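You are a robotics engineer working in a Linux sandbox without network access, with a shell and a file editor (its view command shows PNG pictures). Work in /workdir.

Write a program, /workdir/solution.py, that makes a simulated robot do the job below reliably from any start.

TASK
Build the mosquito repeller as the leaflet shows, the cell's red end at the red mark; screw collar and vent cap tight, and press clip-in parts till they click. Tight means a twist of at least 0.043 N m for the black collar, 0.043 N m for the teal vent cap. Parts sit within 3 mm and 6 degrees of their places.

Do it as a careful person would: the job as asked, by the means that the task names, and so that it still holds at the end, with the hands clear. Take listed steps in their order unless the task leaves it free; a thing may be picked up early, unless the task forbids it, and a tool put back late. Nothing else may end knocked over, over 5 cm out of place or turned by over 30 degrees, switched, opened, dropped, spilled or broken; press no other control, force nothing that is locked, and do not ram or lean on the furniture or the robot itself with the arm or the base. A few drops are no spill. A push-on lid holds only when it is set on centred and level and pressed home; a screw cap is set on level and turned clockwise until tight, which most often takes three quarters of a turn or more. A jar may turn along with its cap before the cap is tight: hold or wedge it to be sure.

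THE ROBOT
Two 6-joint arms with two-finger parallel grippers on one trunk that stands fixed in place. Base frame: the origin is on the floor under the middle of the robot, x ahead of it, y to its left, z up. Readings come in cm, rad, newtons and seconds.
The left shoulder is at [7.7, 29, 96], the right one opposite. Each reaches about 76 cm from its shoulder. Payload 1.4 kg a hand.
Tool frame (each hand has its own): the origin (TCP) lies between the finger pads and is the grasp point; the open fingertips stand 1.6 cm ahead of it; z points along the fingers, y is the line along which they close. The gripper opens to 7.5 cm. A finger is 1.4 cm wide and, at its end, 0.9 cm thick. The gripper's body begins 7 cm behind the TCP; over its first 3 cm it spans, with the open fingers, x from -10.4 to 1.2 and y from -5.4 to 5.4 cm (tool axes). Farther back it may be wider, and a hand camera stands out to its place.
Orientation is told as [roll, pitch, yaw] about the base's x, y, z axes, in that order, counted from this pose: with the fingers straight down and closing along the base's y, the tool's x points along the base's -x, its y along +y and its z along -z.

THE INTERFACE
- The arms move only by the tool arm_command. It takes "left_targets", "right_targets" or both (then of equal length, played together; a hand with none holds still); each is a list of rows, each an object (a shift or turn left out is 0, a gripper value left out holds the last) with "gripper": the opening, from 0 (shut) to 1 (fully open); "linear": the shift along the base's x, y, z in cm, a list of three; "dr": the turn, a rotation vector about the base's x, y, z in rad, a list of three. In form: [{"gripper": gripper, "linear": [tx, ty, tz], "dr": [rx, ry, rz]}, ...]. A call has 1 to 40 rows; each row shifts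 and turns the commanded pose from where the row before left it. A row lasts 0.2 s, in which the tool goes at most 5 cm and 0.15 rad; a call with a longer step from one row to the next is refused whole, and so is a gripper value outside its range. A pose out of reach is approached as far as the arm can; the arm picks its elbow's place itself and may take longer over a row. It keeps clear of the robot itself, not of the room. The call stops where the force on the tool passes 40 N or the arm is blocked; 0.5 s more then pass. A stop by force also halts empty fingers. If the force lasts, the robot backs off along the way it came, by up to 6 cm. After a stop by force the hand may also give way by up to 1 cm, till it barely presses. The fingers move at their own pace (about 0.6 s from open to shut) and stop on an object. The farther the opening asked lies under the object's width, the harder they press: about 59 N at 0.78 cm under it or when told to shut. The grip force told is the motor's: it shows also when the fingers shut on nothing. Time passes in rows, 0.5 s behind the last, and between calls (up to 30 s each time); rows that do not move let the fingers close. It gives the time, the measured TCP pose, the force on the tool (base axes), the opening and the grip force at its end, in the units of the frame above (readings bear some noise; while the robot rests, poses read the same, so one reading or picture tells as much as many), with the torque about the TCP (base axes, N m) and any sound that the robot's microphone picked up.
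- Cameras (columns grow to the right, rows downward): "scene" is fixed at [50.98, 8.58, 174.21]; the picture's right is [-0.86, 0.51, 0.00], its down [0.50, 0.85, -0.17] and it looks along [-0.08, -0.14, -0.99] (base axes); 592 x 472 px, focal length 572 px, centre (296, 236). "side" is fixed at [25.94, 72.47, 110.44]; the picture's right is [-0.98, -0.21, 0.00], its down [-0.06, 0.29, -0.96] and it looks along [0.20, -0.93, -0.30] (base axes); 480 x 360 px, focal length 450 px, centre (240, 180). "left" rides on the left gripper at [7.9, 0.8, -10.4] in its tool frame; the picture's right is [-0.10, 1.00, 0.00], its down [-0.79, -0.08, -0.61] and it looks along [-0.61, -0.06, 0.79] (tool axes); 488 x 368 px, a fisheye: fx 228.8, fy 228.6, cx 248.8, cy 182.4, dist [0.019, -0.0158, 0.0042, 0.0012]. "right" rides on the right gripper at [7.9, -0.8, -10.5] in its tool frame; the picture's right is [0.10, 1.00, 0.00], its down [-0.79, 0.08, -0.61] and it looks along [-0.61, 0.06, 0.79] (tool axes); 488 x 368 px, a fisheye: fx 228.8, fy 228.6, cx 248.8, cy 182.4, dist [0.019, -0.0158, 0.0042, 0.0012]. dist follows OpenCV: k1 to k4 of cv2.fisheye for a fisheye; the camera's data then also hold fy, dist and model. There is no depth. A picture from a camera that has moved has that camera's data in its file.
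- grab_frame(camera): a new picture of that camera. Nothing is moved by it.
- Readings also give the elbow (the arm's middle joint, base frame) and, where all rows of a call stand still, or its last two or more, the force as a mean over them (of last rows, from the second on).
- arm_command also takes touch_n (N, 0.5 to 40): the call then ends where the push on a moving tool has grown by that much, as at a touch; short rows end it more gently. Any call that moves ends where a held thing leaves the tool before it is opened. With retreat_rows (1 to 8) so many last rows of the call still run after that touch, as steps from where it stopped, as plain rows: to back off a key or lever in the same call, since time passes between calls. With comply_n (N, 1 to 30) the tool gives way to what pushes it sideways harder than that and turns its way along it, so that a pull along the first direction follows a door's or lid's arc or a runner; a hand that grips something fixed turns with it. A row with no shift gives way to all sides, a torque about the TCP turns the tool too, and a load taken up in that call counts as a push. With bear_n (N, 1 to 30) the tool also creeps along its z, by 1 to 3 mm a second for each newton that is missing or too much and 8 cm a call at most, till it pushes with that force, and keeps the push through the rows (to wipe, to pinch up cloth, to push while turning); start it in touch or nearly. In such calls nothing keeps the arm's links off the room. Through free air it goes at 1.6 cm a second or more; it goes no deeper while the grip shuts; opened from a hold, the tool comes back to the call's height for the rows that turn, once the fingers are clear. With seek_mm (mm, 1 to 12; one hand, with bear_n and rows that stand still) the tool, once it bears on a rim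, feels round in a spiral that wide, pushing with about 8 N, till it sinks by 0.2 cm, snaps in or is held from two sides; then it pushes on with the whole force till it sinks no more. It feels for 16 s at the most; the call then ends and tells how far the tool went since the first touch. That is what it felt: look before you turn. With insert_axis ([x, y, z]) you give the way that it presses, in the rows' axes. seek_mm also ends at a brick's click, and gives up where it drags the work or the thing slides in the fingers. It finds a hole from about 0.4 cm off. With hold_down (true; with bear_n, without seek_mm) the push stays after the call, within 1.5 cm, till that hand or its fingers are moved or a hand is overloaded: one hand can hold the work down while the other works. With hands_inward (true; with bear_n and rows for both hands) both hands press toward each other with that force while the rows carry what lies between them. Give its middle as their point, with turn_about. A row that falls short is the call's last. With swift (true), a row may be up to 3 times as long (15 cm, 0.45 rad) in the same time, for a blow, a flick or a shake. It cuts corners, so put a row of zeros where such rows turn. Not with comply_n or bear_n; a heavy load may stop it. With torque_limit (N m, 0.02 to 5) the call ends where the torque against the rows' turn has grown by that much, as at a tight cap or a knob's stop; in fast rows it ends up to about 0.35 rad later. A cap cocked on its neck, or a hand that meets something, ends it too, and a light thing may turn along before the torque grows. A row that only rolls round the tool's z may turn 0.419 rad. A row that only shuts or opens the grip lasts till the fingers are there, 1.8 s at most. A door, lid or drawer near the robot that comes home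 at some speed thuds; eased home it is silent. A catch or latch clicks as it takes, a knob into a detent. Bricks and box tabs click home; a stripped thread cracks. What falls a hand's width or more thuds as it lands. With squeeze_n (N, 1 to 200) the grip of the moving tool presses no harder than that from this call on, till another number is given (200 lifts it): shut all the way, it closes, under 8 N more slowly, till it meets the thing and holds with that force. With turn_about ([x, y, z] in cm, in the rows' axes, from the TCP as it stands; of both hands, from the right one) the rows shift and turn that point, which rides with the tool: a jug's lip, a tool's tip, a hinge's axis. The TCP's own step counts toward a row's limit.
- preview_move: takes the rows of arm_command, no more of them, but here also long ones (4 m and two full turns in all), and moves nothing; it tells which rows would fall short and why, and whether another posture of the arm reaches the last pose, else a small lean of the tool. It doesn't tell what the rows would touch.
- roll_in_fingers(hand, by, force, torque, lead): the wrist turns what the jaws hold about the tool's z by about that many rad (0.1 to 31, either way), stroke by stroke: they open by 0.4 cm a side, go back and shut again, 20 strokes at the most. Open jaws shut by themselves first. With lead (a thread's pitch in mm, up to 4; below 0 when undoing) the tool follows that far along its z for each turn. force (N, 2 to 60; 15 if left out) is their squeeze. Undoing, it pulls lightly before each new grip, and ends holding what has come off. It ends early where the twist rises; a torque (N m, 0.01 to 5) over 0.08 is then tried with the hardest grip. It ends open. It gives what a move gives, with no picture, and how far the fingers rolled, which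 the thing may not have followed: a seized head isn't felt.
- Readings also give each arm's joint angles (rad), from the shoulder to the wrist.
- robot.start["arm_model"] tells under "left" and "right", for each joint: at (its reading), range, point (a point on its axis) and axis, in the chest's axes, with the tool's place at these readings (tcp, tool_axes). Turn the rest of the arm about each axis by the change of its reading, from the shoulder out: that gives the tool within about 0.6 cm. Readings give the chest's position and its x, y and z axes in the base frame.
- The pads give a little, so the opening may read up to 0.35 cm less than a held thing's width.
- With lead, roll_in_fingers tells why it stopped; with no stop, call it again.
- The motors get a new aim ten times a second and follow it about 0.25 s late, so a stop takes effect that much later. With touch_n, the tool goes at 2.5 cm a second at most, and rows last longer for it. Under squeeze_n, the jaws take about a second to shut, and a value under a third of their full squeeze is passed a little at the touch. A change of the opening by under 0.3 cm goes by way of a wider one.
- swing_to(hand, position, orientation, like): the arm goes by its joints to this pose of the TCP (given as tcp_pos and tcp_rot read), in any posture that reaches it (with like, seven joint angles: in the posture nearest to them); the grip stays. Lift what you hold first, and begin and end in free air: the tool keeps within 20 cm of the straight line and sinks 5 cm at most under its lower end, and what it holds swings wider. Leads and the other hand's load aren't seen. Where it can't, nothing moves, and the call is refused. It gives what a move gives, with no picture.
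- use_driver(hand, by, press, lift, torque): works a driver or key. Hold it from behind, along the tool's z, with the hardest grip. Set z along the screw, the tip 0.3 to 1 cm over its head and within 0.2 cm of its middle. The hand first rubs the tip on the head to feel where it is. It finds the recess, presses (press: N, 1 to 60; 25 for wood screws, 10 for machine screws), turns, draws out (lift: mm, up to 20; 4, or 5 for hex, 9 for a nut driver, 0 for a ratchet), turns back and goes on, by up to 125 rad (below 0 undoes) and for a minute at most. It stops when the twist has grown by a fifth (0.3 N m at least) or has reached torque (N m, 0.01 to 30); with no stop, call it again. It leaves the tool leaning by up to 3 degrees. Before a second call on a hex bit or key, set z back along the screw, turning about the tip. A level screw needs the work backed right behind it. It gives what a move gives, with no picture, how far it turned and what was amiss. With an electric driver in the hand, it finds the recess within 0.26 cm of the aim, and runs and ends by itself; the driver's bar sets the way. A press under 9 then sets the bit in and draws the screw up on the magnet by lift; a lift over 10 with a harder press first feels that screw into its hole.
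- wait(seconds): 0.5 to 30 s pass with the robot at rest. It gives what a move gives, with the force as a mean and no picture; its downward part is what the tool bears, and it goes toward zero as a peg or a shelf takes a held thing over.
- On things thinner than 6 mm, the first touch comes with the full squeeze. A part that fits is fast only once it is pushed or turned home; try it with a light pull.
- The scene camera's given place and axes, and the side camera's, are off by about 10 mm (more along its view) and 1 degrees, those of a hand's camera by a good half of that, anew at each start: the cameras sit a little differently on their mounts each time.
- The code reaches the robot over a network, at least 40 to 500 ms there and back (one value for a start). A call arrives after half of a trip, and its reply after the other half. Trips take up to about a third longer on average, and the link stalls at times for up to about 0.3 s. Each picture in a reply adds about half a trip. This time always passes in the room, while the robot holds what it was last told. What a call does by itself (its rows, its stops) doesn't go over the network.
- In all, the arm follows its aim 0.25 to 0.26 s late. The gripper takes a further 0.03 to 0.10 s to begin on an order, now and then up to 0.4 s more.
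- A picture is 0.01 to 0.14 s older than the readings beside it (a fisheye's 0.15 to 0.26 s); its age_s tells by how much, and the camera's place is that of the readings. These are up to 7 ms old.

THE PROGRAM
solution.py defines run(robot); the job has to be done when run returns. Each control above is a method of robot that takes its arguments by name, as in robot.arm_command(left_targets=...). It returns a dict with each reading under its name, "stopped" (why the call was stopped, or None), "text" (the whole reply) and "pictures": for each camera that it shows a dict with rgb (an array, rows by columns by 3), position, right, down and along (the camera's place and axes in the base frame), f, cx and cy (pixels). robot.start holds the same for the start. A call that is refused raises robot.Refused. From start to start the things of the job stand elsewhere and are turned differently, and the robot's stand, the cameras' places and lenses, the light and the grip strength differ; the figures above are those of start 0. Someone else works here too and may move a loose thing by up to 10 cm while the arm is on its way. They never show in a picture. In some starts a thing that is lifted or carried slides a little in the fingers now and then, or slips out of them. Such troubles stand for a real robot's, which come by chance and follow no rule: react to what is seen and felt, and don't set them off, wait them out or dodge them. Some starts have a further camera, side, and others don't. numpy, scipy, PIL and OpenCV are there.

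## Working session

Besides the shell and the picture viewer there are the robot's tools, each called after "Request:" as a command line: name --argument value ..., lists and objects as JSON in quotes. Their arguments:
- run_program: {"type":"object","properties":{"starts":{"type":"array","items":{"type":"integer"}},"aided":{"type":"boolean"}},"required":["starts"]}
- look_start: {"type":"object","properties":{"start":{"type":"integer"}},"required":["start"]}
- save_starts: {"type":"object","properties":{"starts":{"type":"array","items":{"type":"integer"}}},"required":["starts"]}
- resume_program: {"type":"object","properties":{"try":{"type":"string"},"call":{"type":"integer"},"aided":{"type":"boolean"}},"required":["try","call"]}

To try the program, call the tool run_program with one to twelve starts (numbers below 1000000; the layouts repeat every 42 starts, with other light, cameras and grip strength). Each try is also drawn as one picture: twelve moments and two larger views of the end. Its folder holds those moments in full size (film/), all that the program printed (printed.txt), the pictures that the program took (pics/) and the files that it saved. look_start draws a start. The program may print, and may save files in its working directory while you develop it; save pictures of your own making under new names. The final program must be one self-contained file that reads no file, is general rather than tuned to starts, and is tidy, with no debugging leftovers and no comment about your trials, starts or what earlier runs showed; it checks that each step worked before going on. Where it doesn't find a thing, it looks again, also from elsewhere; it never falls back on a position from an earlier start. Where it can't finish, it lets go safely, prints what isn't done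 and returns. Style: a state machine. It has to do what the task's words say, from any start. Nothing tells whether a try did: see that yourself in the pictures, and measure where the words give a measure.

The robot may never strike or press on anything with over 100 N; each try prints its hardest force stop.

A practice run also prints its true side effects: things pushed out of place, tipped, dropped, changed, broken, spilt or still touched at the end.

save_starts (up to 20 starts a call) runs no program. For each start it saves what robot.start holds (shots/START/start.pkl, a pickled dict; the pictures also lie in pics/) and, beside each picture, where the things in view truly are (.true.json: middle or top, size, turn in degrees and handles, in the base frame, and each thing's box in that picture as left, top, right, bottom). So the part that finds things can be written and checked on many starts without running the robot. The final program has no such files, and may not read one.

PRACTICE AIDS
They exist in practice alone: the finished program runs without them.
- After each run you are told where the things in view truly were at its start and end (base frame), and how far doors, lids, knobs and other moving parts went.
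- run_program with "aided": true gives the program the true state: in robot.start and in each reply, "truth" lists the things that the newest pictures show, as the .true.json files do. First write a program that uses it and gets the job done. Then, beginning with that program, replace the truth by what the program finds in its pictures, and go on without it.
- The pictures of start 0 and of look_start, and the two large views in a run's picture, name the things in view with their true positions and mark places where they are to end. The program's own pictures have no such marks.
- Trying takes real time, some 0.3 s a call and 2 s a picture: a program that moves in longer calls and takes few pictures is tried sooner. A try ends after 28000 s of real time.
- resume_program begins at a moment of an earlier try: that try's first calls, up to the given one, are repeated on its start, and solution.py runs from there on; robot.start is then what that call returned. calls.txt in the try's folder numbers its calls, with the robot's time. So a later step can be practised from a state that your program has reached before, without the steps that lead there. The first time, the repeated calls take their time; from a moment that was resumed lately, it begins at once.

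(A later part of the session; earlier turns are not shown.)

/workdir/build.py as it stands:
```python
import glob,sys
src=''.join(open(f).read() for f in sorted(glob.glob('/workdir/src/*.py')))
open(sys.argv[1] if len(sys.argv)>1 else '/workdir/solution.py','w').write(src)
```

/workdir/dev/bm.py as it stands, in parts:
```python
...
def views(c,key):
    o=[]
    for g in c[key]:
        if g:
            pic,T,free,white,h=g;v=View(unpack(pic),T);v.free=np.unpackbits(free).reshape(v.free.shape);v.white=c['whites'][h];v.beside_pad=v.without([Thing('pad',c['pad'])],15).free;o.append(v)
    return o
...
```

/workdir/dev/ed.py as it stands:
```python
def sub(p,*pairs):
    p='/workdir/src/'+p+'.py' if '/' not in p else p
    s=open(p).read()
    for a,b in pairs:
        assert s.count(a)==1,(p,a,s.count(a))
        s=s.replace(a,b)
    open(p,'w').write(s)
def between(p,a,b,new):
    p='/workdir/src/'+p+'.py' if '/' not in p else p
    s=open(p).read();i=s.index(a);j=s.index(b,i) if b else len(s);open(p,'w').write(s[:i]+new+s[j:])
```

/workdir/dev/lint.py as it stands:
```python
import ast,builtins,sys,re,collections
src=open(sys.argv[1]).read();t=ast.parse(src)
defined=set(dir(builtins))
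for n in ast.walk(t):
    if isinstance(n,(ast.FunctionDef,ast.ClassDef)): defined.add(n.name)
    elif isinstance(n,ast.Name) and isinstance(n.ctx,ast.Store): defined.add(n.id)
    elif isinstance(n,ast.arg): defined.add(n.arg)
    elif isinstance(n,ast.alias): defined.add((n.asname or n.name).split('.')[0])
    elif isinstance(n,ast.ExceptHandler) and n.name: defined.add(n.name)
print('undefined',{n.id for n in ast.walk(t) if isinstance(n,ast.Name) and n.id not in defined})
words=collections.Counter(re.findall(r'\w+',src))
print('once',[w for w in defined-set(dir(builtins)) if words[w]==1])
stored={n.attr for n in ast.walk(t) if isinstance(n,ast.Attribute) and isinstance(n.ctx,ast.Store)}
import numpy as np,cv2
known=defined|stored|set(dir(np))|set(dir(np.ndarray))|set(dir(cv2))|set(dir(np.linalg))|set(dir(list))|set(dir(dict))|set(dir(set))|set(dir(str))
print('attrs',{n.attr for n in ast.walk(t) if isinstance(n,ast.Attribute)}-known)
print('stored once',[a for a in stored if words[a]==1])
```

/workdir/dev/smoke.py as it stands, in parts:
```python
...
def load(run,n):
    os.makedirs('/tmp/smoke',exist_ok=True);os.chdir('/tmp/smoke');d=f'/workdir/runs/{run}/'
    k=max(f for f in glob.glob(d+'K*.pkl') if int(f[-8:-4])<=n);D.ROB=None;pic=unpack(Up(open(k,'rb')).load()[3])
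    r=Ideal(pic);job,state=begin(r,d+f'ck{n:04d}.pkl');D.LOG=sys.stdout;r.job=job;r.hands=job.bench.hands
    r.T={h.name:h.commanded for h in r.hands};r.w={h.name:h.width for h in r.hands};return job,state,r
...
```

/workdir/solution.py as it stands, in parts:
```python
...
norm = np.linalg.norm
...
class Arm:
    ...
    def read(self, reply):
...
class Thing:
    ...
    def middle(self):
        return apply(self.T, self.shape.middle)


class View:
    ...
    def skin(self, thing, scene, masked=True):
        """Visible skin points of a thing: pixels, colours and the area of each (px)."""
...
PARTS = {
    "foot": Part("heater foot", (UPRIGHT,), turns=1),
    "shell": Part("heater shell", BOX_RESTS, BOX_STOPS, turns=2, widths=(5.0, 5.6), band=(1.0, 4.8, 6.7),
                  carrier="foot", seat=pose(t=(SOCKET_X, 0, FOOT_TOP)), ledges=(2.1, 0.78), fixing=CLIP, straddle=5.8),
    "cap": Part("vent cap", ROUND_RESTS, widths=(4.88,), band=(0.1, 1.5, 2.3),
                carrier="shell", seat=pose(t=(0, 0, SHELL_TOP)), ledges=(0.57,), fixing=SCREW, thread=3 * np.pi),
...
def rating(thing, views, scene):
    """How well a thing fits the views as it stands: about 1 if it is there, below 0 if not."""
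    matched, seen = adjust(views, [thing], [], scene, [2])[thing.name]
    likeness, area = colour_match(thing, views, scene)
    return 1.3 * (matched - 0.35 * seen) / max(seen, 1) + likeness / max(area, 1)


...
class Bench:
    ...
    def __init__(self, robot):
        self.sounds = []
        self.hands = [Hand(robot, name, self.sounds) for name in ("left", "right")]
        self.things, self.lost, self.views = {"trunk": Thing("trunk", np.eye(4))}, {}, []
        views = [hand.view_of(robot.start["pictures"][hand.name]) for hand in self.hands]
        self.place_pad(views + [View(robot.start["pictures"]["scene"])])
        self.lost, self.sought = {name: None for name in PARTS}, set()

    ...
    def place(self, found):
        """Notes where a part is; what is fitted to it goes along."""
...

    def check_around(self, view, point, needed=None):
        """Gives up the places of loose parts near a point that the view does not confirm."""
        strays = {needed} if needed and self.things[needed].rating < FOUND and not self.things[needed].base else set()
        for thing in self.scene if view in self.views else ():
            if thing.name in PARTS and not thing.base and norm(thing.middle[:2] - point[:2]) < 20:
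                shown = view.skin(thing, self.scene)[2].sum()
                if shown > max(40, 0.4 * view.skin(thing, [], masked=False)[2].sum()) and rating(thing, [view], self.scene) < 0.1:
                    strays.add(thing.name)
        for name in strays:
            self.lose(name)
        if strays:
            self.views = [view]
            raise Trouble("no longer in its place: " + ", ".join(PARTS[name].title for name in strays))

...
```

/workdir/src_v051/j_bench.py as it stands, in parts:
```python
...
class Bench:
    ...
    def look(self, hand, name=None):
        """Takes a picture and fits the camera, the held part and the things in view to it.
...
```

```bash
cd /workdir/dev; cat > _e.py <<'EOF'
from ed import *
sub('j_bench',
('''self.lost, self.sought = {name: None for name in PARTS}, set()''',
 '''self.lost, self.sought, self.alarms = {name: None for name in PARTS}, set(), []'''),
('''    def check_around(self, view, point, needed=None):
''',
'''    def misses(self, view, thing):
        """Whether a view fails to confirm a part that it ought to show, unless the same doubt has proved unfounded before."""
        if any(name == thing.name and norm(place - thing.middle) < 1 and norm(eye - view.eye) < 5 for name, place, eye in self.alarms):
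            return False
        shown = view.skin(thing, self.scene)[2].sum()
        return shown > max(40, 0.4 * view.skin(thing, [], masked=False)[2].sum()) and rating(thing, [view], self.scene) < 0.1

    def check_around(self, view, point, needed=None):
'''),
('''            if thing.name in PARTS and not thing.base and norm(thing.middle[:2] - point[:2]) < 20:
                shown = view.skin(thing, self.scene)[2].sum()
                if shown > max(40, 0.4 * view.skin(thing, [], masked=False)[2].sum()) and rating(thing, [view], self.scene) < 0.1:
                    strays.add(thing.name)
''',
'''            if thing.name in PARTS and not thing.base and norm(thing.middle[:2] - point[:2]) < 20 and self.misses(view, thing):
                strays.add(thing.name)
                self.alarms.append((thing.name, thing.middle, view.eye))
'''))
EOF
python3 _e.py; cd ..; python3 build.py; python3 dev/lint.py solution.py; diff dev/solution_v051.py solution.py; grep -n "def middle" -B1 -A3 src/*.py; grep -n "def eye" -B1 -A3 src/*.py; cat dev/smoke.py | head -60
cd runs/052_start1017/pics; ls | sed -n 1,400p | grep json | tr '\n' ' ' | cut -c1-1500
```

```text
undefined set()
once []
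attrs {'permutation', 'arm_command', 'wait', 'from_rotvec', 'Refused', 'swing_to', 'integers', 'from_matrix', 'from_euler', 'as_rotvec', 'setter', 'as_euler', 'default_rng', 'grab_frame', 'as_matrix'}
stored once []
1850c1850
<         self.lost, self.sought = {name: None for name in PARTS}, set()
---
>         self.lost, self.sought, self.alarms = {name: None for name in PARTS}, set(), []
1939a1940,1946
>     def misses(self, view, thing):
>         """Whether a view fails to confirm a part that it ought to show, unless the same doubt has proved unfounded before."""
>         if any(name == thing.name and norm(place - thing.middle) < 1 and norm(eye - view.eye) < 5 for name, place, eye in self.alarms):
>             return False
>         shown = view.skin(thing, self.scene)[2].sum()
>         return shown > max(40, 0.4 * view.skin(thing, [], masked=False)[2].sum()) and rating(thing, [view], self.scene) < 0.1
> 
1944,1947c1951,1953
<             if thing.name in PARTS and not thing.base and norm(thing.middle[:2] - point[:2]) < 20:
<                 shown = view.skin(thing, self.scene)[2].sum()
<                 if shown > max(40, 0.4 * view.skin(thing, [], masked=False)[2].sum()) and rating(thing, [view], self.scene) < 0.1:
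<                     strays.add(thing.name)
---
>             if thing.name in PARTS and not thing.base and norm(thing.middle[:2] - point[:2]) < 20 and self.misses(view, thing):
>                 strays.add(thing.name)
>                 self.alarms.append((thing.name, thing.middle, view.eye))
src/d_vision.py-42-    @property
src/d_vision.py:43:    def middle(self):
src/d_vision.py-44-        return apply(self.T, self.shape.middle)
src/d_vision.py-45-
src/d_vision.py-46-
src/d_vision.py-62-    @property
src/d_vision.py:63:    def eye(self):
src/d_vision.py-64-        return self.T[:3, 3]
src/d_vision.py-65-
src/d_vision.py-66-    def moved(self, T, cov=None):
"""runs states from a checkpoint on an ideal fake robot with a frozen picture: smoke.py RUN ckN state[,state..] [name]"""
import sys,os;sys.path.insert(0,'/workdir/dev')
from devrun import *
import devrun as D
class Ideal:
    Refused=KeyboardInterrupt
    def __init__(s,pic): s.pic=pic;s.start={};s.say=''
    def rep(s):
        r={'stopped':None,'text':s.say,'clock':0}
        for h in s.hands:
            T=s.T[h.name];u=h.chain.solve(T)[0];rd=np.zeros(7);rd[Chain.REAL]=u*h.chain.sign+Chain.ZERO
            r.update({h.name+'_joint angles':rd,h.name+'_tcp_pos':T[:3,3],h.name+'_tcp_rot':Rotation.from_matrix(T[:3,:3]@DOWN).as_euler('xyz'),h.name+'_gripper_width':s.w[h.name],h.name+'_ft_torque':[0,0,.2]})
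        return r
    def arm_command(s,**a):
        for h in s.hands:
            for row in a.get(h.name+'_targets',[]):
                s.T[h.name]=nudged(s.T[h.name],np.r_[row['linear'],row['dr']])
                if 'gripper' in row: s.w[h.name]=row['gripper']*7.5 or s.job.leg.width-.05
        return s.rep()
    def wait(s,**a): return s.rep()
    swing_to=wait
    def grab_frame(s,camera): return {**s.rep(),'pictures':{camera:s.pic}}
def load(run,n):
    os.makedirs('/tmp/smoke',exist_ok=True);os.chdir('/tmp/smoke');d=f'/workdir/runs/{run}/'
    k=max(f for f in glob.glob(d+'K*.pkl') if int(f[-8:-4])<=n);D.ROB=None;pic=unpack(Up(open(k,'rb')).load()[3])
    r=Ideal(pic);job,state=begin(r,d+f'ck{n:04d}.pkl');D.LOG=sys.stdout;r.job=job;r.hands=job.bench.hands
    r.T={h.name:h.commanded for h in r.hands};r.w={h.name:h.width for h in r.hands};return job,state,r
if __name__=='__main__':
    for st in sys.argv[3].split(','):
        job,state,r=load(sys.argv[1],int(sys.argv[2]))
        if len(sys.argv)>4: exec(sys.argv[4])
        n=[0]
        def until(j,s): n[0]+=1;return n[0]>int(os.environ.get('N',4))
        drive(job,getattr(job,st),until)
000_left.json 000_right.json 000_scene.json 000_side.json 005_right.json 009_right.json 013_right.json 017_right.json 022_left.json 026_left.json 030_left.json 034_left.json 040_right.json 044_right.json 049_right.json 052_right.json 066_right.json 078_left.json 082_left.json 087_left.json 090_left.json 104_left.json 107_left.json 114_left.json 118_left.json 125_left.json 129_left.json 133_right.json 137_right.json 141_right.json 144_right.json 155_right.json 163_right.json 167_right.json 172_left.json 176_left.json 186_left.json 189_left.json 194_left.json 207_right.json 211_right.json 215_right.json 218_right.json 230_right.json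 237_left.json 240_left.json 244_left.json 248_left.json 252_left.json 257_left.json 262_right.json 269_left.json 272_left.json 275_left.json 280_left.json 283_left.json 287_left.json 293_right.json 299_left.json 303_left.json 308_right.json 315_left.json 318_left.json 324_right.json 330_left.json 333_left.json 337_left.json 341_left.json 344_left.json 348_left.json 354_right.json 360_left.json 363_left.json 367_left.json 371_left.json 374_left.json 378_left.json 384_right.json 390_left.json 393_left.json 396_left.json 400_left.json 403_left.json 407_left.json 412_right.json 419_left.json 422_left.json 427_right.json 434_left.json 438_left.json 443_right.json 449_left.json 452_left.json 458_right.json 464_left.json 467_left.json 470_left.json 474_left.json 478_left.json 482_left.json 487_right.json 493_right.json 
```

```bash
cd /workdir/runs/052_start1017/pics; python3 - <<'EOF'
import json,numpy as np
for n in (230,262,293,308,324,354,384,412,427,443,458,487):
    print(n,np.round(json.load(open(f'{n:03d}_right.json'))['position'],1))
EOF
cd /workdir/dev; export OMP_NUM_THREADS=1; cat > _t.py <<'EOF'
from smoke import *
job,state,r=load('049_start950',46)
b=job.bench;b.alarms=[]
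import solution as S
M=sys.modules[type(b).__module__]
v=b.views[-1]
loose=[t for t in b.scene if t.name in M.PARTS and not t.base and v.skin(t,b.scene)[2].sum()>60 and t.name!='foot']
print([(t.name,b.misses(v,t)) for t in loose])
t=loose[0];real=M.rating;M.rating=lambda th,*a:0.0 if th.name==t.name else real(th,*a)
for i in range(2):
    b.views=[v]
    try: b.check_around(v,t.middle);print('passed')
    except M.Trouble as e: print('trouble',e);b.place(t)
EOF
timeout 100 python3 _t.py 2>&1 | tail -8
```

```text
230 [35.  -9.  90.7]
262 [35.4 -8.2 91.2]
293 [35.3 -8.3 91.3]
308 [35.4 -8.3 91.2]
324 [35.4 -8.3 91.2]
354 [35.3 -8.3 91.2]
384 [35.4 -8.3 91.2]
412 [35.3 -8.3 91.3]
427 [35.4 -8.3 91.4]
443 [35.3 -8.3 91.3]
458 [35.4 -8.4 91.3]
487 [35.3 -8.4 91.3]
Traceback (most recent call last):
  File "/workdir/dev/_t.py", line 6, in <module>
    v=b.views[-1]
      ~~~~~~~^^^^
IndexError: list index out of range
```

```bash
cd /workdir/dev; export OMP_NUM_THREADS=1; cat > _t.py <<'EOF'
from smoke import *
job,state,r=load('049_start950',46)
b=job.bench;b.alarms=[]
G=type(b).check_around.__globals__
hand=job.hand
v=b.look(hand)
loose=[t for t in b.scene if t.name in G['PARTS'] and not t.base and v.skin(t,b.scene)[2].sum()>max(60,.5*v.skin(t,[],masked=False)[2].sum()) and t.name!='foot']
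print([(t.name,b.misses(v,t)) for t in loose])
t=loose[0];real=G['rating'];G['rating']=lambda th,*a:0.0 if th.name==t.name else 1.0
for i in range(2):
    b.views=[v]
    try: b.check_around(v,t.middle);print('passed')
    except G['Trouble'] as e: print('trouble',e);b.place(t)
EOF
timeout 100 python3 _t.py 2>&1 | tail -8
```

```text
  #48 look r NOLOC [3.6 0.4 8.7 0.2 -1.0 -0.0] held 0.73 [2.3 -0.1 1.4 -0.0 0.5 -0.0]
[('shell', np.True_), ('refill', np.True_), ('wick', np.True_)]
trouble no longer in its place: heater shell
passed
```

```bash
cd /workdir; cp solution.py dev/solution_v052.py; cp -r src src_v052; python3 -c "import ast;ast.parse(open('solution.py').read())"
```

```text
(no output)
```

Request:
run_program --starts '[1059,1018,1019,1020]'

```text
start 1059: the program ran to its end; ended at 1991 s after 905 calls; force stops 0; side effects: none; picture: runs/054_start1059/film.png
truly, at the start (base frame, cm): weighted heater foot middle [37.1, 27.6, 76.6], turned 157.0 degrees; green heater cell middle [49.8, -13.5, 77.1], turned -90.0 degrees; amber refill middle [49.7, 26.9, 77.7], turned -17.0 degrees; beige wick middle [51.0, -7.0, 79.4], turned -90.0 degrees; teal cell cover middle [38.3, -13.5, 76.8], turned -90.0 degrees; white wick holder middle [52.5, 18.7, 75.7], turned 158.0 degrees; black collar middle [36.1, -20.7, 76.1], turned 172.0 degrees; white heater shell middle [49.6, 3.7, 80.1], turned -156.0 degrees; brown heating ring middle [35.0, 13.4, 76.3], turned -149.0 degrees; teal vent cap middle [42.9, 13.3, 77.1], turned -30.0 degrees; orange button cap middle [49.1, 15.3, 75.8], turned -21.0 degrees; green lamp lens middle [39.2, -24.7, 75.8], turned 120.0 degrees; grey parts pad middle [43.8, -2.5, 75.7], turned -90.0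 degrees; mosquito repeller leaflet middle [66.5, 7.0, 88.3], turned -90.0 degrees
truly, at the end (base frame, cm): weighted heater foot middle [37.1, 27.6, 76.6], turned 157.0 degrees; green heater cell middle [35.1, 28.4, 77.4], turned 157.0 degrees; amber refill middle [40.4, 26.2, 79.7], turned 157.0 degrees; beige wick middle [40.3, 26.2, 81.7], turned -59.0 degrees; teal cell cover middle [35.1, 28.4, 77.9], turned 157.0 degrees; white wick holder middle [40.4, 26.2, 82.5], turned 70.0 degrees; black collar middle [40.4, 26.2, 82.4], turned 78.0 degrees; white heater shell middle [40.4, 26.2, 81.1], turned -23.0 degrees; brown heating ring middle [40.4, 26.2, 84.9], turned -23.0 degrees; teal vent cap middle [40.4, 26.2, 85.4], turned 165.0 degrees; orange button cap middle [32.5, 31.7, 77.6], turned 168.0 degrees; green lamp lens middle [31.0, 28.0, 77.6], turned -129.0 degrees
the fingers missed the button cap

start 1018: the program ran to its end; ended at 2067 s after 990 calls; force stops 0; side effects: none; picture: runs/054_start1018/film.png
truly, at the start (base frame, cm): weighted heater foot middle [46.9, 10.2, 76.6], turned 7.0 degrees; green heater cell middle [54.8, -23.5, 77.1], turned -90.0 degrees; amber refill middle [54.5, -9.4, 79.1], turned 65.0 degrees; beige wick middle [56.0, -17.0, 79.4], turned -90.0 degrees; teal cell cover middle [47.9, -32.6, 75.9], turned -16.0 degrees; white wick holder middle [41.3, -2.7, 76.5], turned -90.0 degrees; black collar middle [40.9, -15.1, 77.5], turned 47.0 degrees; white heater shell middle [56.0, -2.7, 80.1], turned -90.0 degrees; brown heating ring middle [58.7, 12.6, 76.1], turned 103.0 degrees; teal vent cap middle [48.3, -2.7, 77.6], turned -90.0 degrees; orange button cap middle [41.3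, -10.7, 76.6], turned -90.0 degrees; green lamp lens middle [40.2, -35.1, 75.8], turned 32.0 degrees; grey parts pad middle [48.8, -12.5, 75.7], turned -90.0 degrees; mosquito repeller leaflet middle [71.5, -3.0, 88.3], turned -90.0 degrees
truly, at the end (base frame, cm): weighted heater foot middle [43.9, 15.2, 76.6], turned 6.0 degrees; green heater cell middle [46.1, 15.5, 77.4], turned 6.0 degrees; amber refill middle [40.4, 14.9, 79.7], turned -174.0 degrees; beige wick middle [40.4, 14.9, 81.7], turned -99.0 degrees; teal cell cover middle [46.1, 15.4, 77.9], turned -174.0 degrees; white wick holder middle [40.4, 14.9, 82.5], turned -137.0 degrees; black collar middle [40.4, 14.9, 82.4], turned 37.0 degrees; white heater shell middle [40.3, 14.8, 81.1], turned -174.0 degrees; brown heating ring middle [40.3, 14.8, 84.9], turned 3.0 degrees; teal vent cap middle [40.3, 14.8, 85.4], turned 133.0 degrees; orange button cap middle [49.9, 13.8, 77.6], turned -137.0 degrees; green lamp lens middle [49.5, 17.8, 77.6], turned 109.0 degrees; grey parts pad middle [48.8, -12.5, 75.7], turned -90.0 degrees
no longer in its place: refill

start 1019: the program ran to its end; ended at 1749 s after 853 calls; force stops 0; side effects: none; picture: runs/054_start1019/film.png
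truly, at the start (base frame, cm): weighted heater foot middle [42.5, 18.4, 76.6], turned -100.0 degrees; green heater cell middle [44.8, -18.5, 77.1], turned -90.0 degrees; amber refill middle [28.2, 4.8, 79.1], turned -44.0 degrees; beige wick middle [46.0, -12.0, 79.4], turned -90.0 degrees; teal cell cover middle [42.1, -27.5, 75.9], turned 114.0 degrees; white wick holder middle [28.8, 13.3, 75.7], turned 178.0 degrees; black collar middle [30.4, -26.3, 76.1], turned 33.0 degrees; white heater shell middle [30.3, 19.6, 78.7], turned -24.0 degrees; brown heating ring middle [38.8, -5.7, 77.1], turned -90.0 degrees; teal vent cap middle [36.0, 5.2, 77.6], turned 88.0 degrees; orange button cap middle [40.9, 9.1, 75.8], turned -5.0 degrees; green lamp lens middle [34.9, -26.0, 75.8], turned -175.0 degrees; grey parts pad middle [38.8, -7.5, 75.7], turned -90.0 degrees; mosquito repeller leaflet middle [61.5, 2.0, 88.3], turned -90.0 degrees
truly, at the end (base frame, cm): weighted heater foot middle [42.5, 18.4, 76.6], turned -100.0 degrees; green heater cell middle [42.1, 16.3, 77.4], turned -100.0 degrees; amber refill middle [43.1, 22.0, 79.7], turned -100.0 degrees; beige wick middle [43.0, 22.0, 81.7], turned -50.0 degrees; teal cell cover middle [42.1, 16.2, 77.9], turned -100.0 degrees; white wick holder middle [43.1, 22.0, 82.5], turned -117.0 degrees; black collar middle [43.1, 22.0, 82.4], turned -149.0 degrees; white heater shell middle [43.1, 21.9, 81.1], turned -101.0 degrees; brown heating ring middle [43.1, 21.9, 84.9], turned 80.0 degrees; teal vent cap middle [43.1, 21.9, 85.4], turned -5.0 degrees; orange button cap middle [39.5, 13.0, 77.6], turned -32.0 degrees; green lamp lens middle [43.4, 12.3, 77.6], turned -90.0 degrees; grey parts pad middle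 [38.8, -7.5, 75.7], turned -90.0 degrees
no longer in its place: collar
the collar is not where it was

start 1020: the program ran to its end; ended at 1936 s after 801 calls; force stops 0; side effects: none; picture: runs/054_start1020/film.png
truly, at the start (base frame, cm): weighted heater foot middle [40.7, 11.5, 76.6], turned -97.0 degrees; green heater cell middle [49.8, -28.5, 77.1], turned -90.0 degrees; amber refill middle [40.1, -11.5, 79.1], turned 13.0 degrees; beige wick middle [51.0, -22.0, 79.4], turned -90.0 degrees; teal cell cover middle [38.3, -28.5, 76.8], turned -90.0 degrees; white wick holder middle [34.6, -1.9, 75.7], turned -163.0 degrees; black collar middle [51.1, -35.4, 76.1], turned 52.0 degrees; white heater shell middle [51.0, -7.7, 80.1], turned -90.0 degrees; brown heating ring middle [52.7, -1.4, 76.1], turned 119.0 degrees; teal vent cap middle [41.5, -3.1, 77.6], turned -79.0 degrees; orange button cap middle [50.9, 7.6, 75.8], turned -106.0 degrees; green lamp lens middle [35.2, -34.5, 75.8], turned 101.0 degrees; grey parts pad middle [43.8, -17.5, 75.7], turned -90.0 degrees; mosquito repeller leaflet middle [66.5, -8.0, 88.3], turned -90.0 degrees
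truly, at the end (base frame, cm): weighted heater foot middle [40.6, 11.5, 76.6], turned -97.0 degrees; green heater cell middle [40.3, 9.3, 77.4], turned -97.0 degrees; amber refill middle [41.0, 15.0, 79.7], turned 82.0 degrees; beige wick middle [41.0, 15.0, 81.6], turned -113.0 degrees; teal cell cover middle [40.4, 9.3, 77.9], turned 83.0 degrees; white wick holder middle [41.0, 15.0, 82.5], turned -103.0 degrees; black collar middle [41.0, 15.0, 82.4], turned -92.0 degrees; white heater shell middle [41.1, 15.0, 81.1], turned 83.0 degrees; brown heating ring middle [41.1, 15.0, 84.9], turned -97.0 degrees; teal vent cap middle [41.1, 15.0, 85.4], turned -174.0 degrees; orange button cap middle [38.0, 5.9, 77.6], turned 112.0 degrees; green lamp lens middle [41.9, 5.5, 77.6], turned 94.0 degrees; grey parts pad middle [43.8, -17.5, 75.7], turned -90.0 degrees
no longer in its place: heating ring
the collar is not where it was
```

```bash
cd /workdir; cmp solution.py dev/solution_v052.py && echo same; grep -n "open(\|pickle\|truth" solution.py | head; for s in 1059 1018 1019 1020; do echo "== $s"; cat runs/054_start$s/printed.txt; done; grep -n "    def " src/k_job.py | awk '{print $3}' | cut -d'(' -f1 | tr '\n' ' '
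```

```text
same
== 1059
the fingers missed the button cap
== 1018
no longer in its place: refill
== 1019
no longer in its place: collar
the collar is not where it was
== 1020
no longer in its place: heating ring
the collar is not where it was
__init__ begin_part next_rim run step name part hand holding tip clicked open_clips carrier seat over_seat offset goal_costs seat_costs hover check_attitude withdraw line_up close_on grasp touch_top inspect survey locate slide_foot plan clear pick put_aside set_down approach align insert caught sink press_until press turned stroke_ends arc screw stroke wind_back release seen_in_place check next_part to_press press_home grip_again recover finish 
```

View /workdir/runs/054_start1018/film.png

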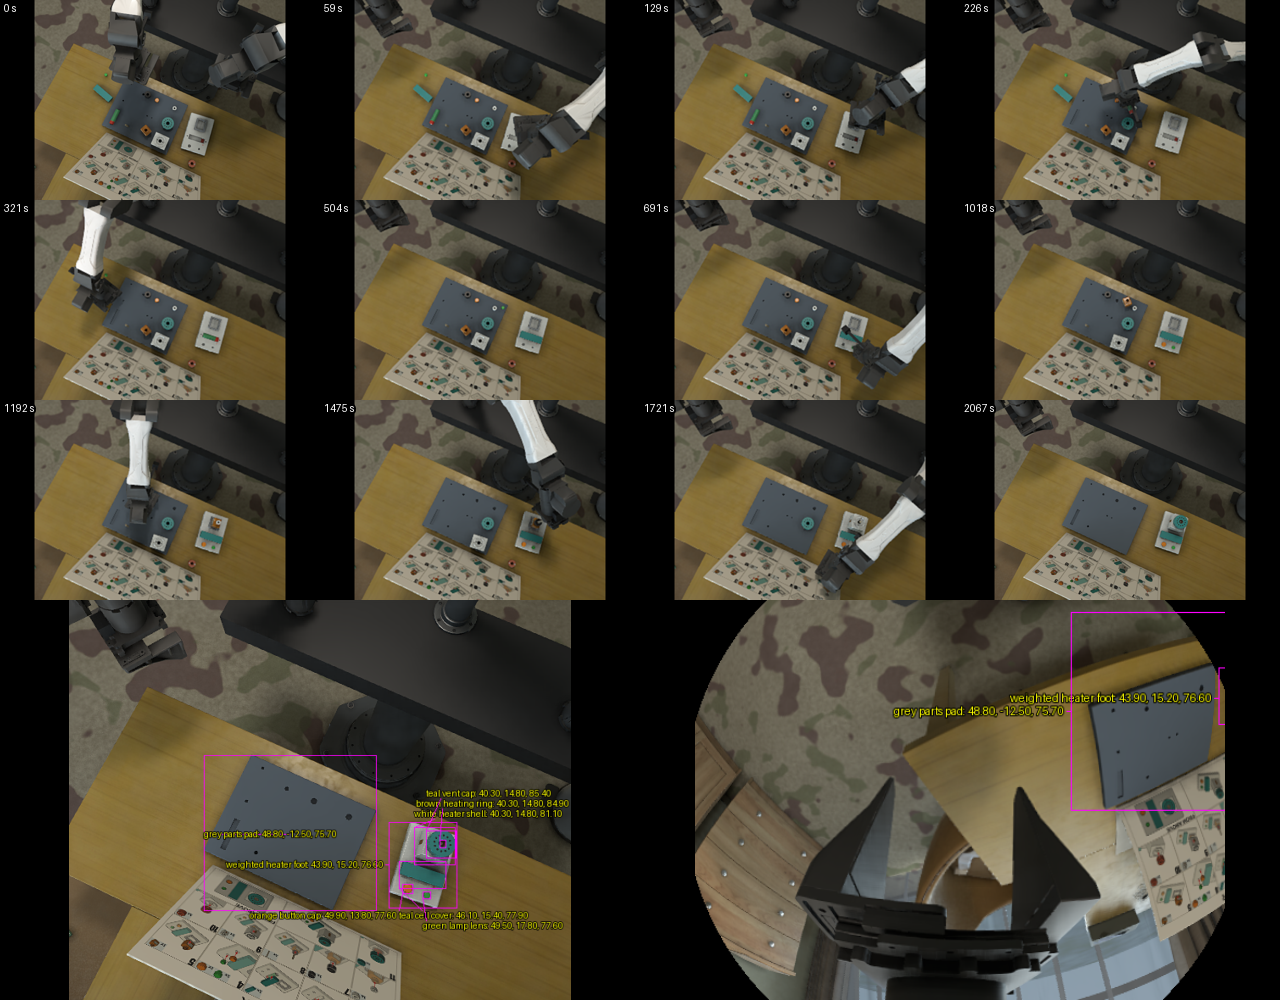

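View /workdir/runs/054_start1059/film.png

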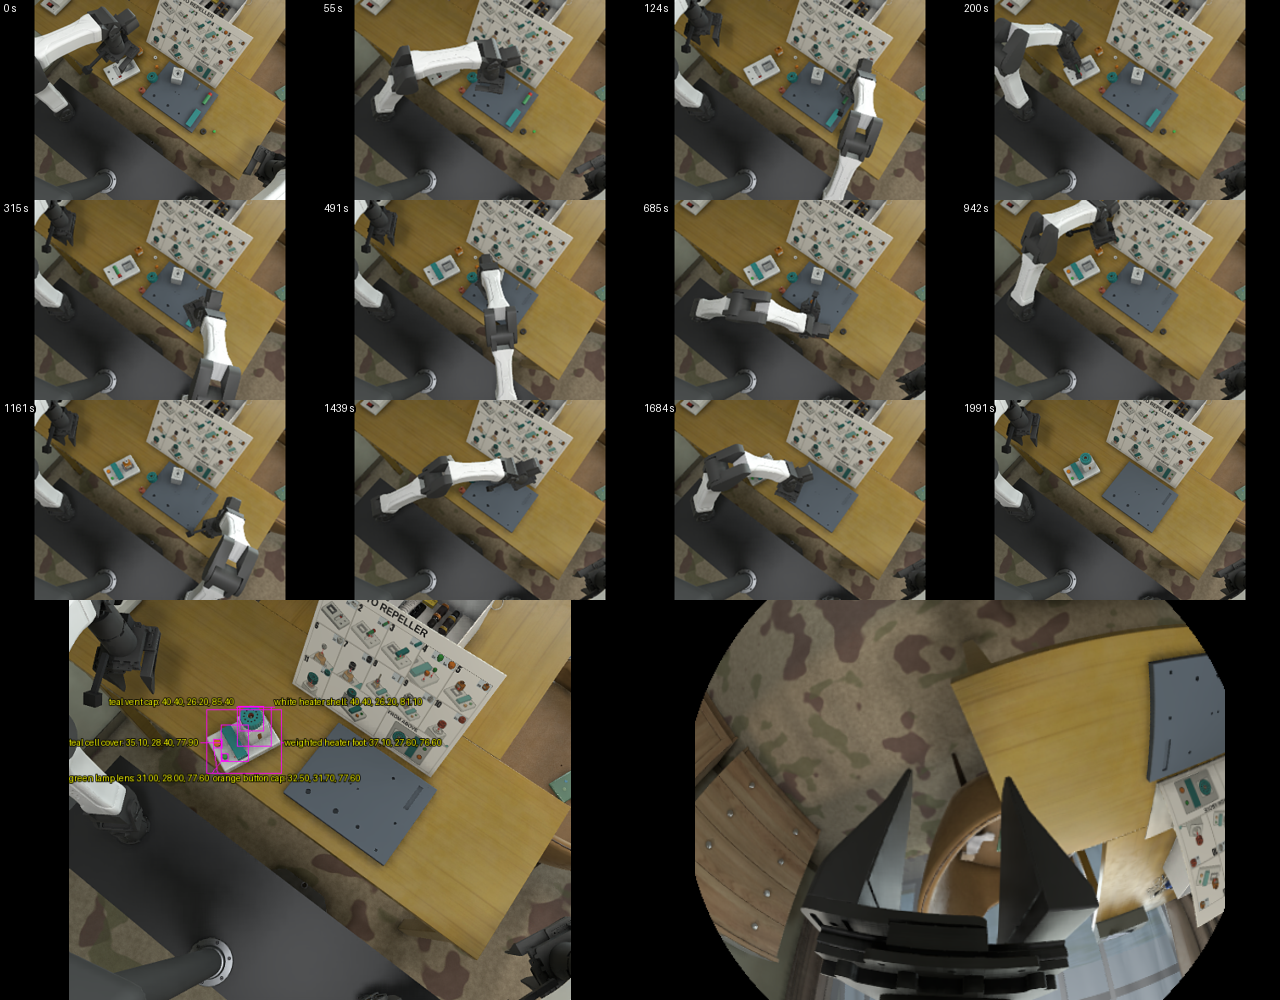

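View /workdir/runs/054_start1019/film.png

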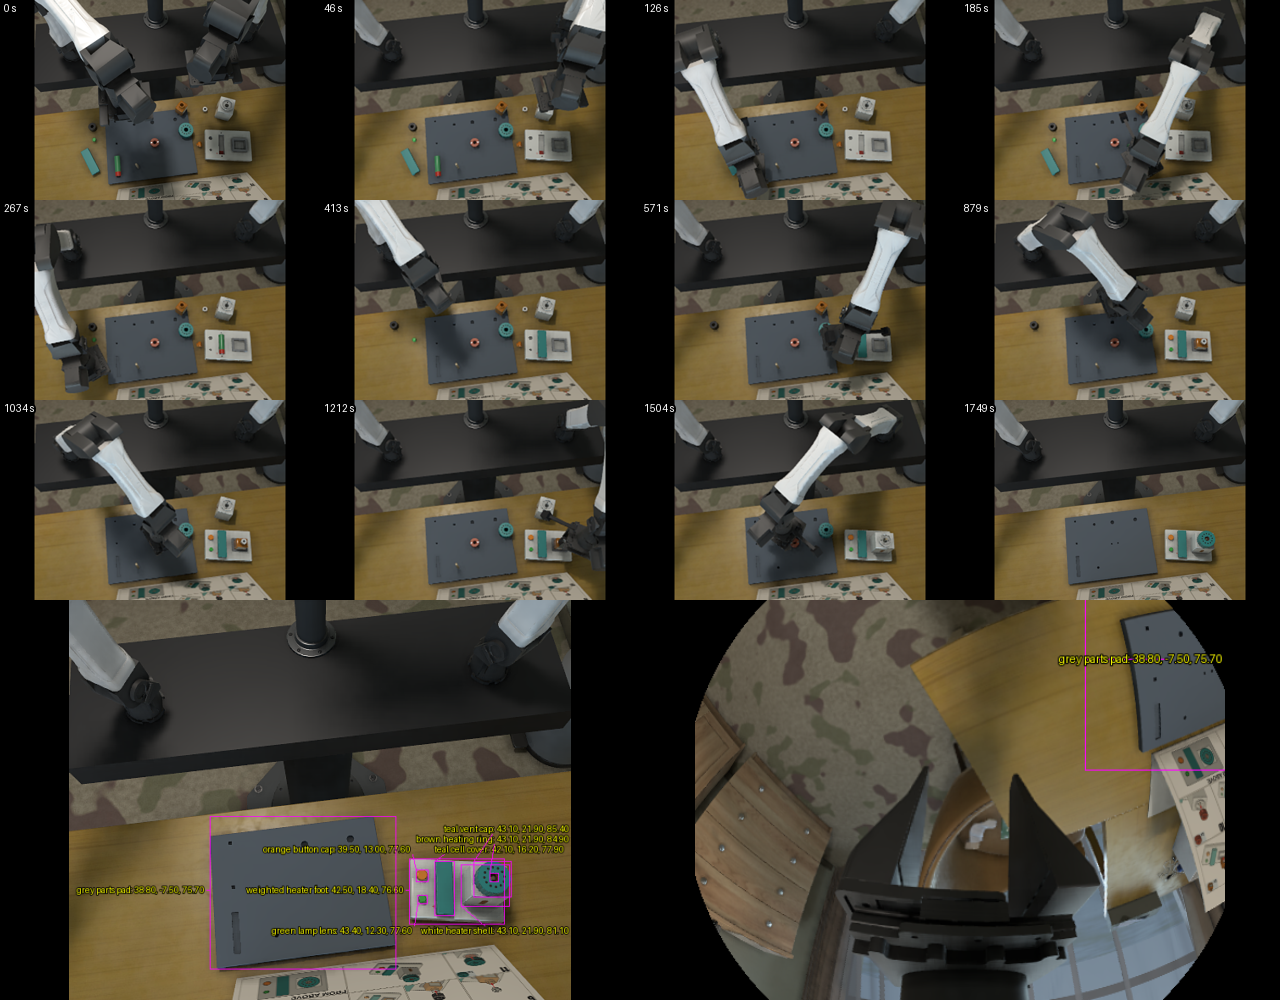

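View /workdir/runs/054_start1020/film.png

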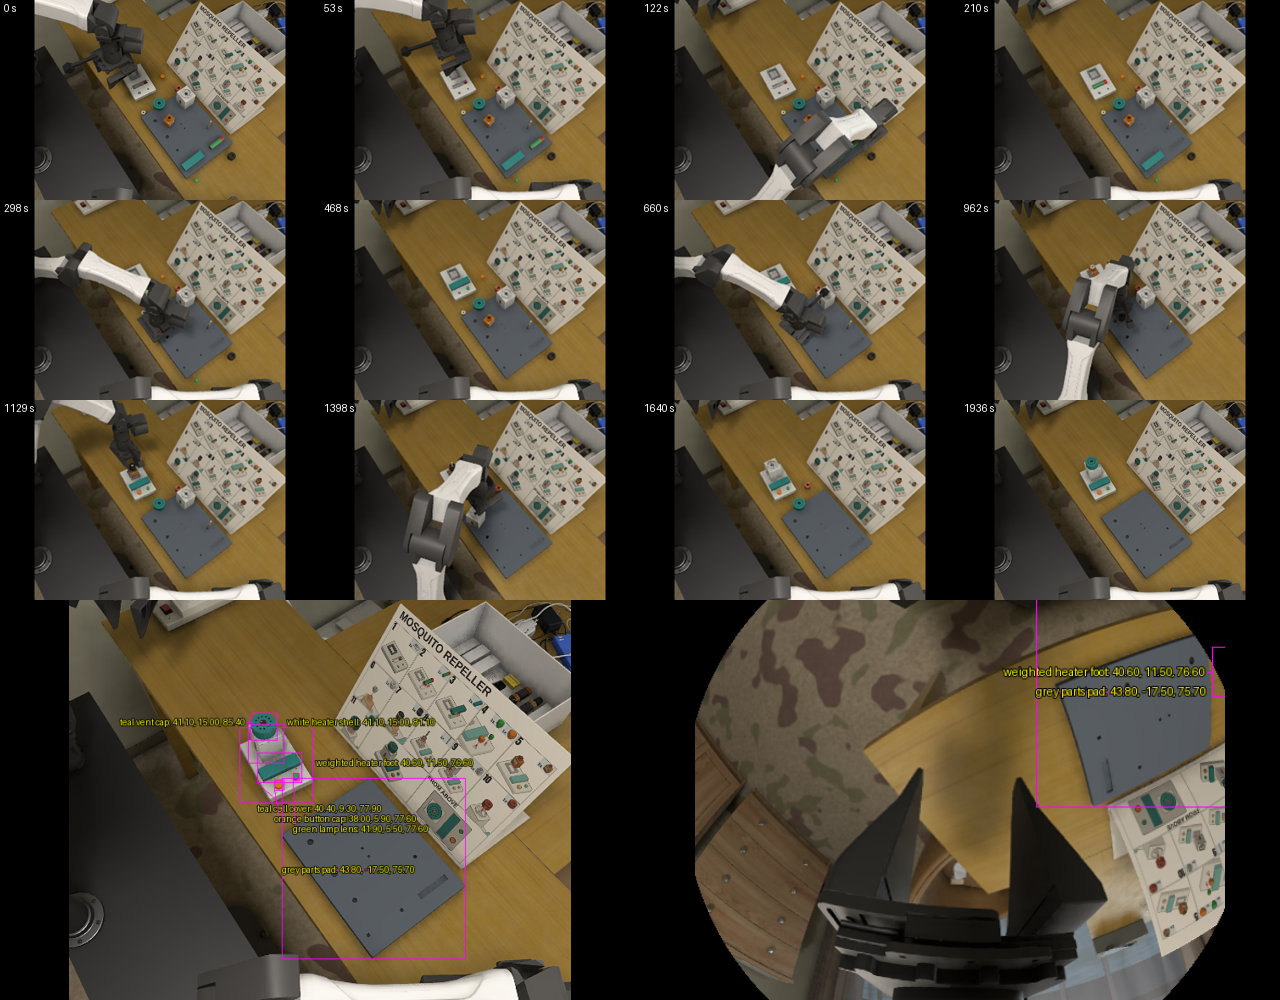

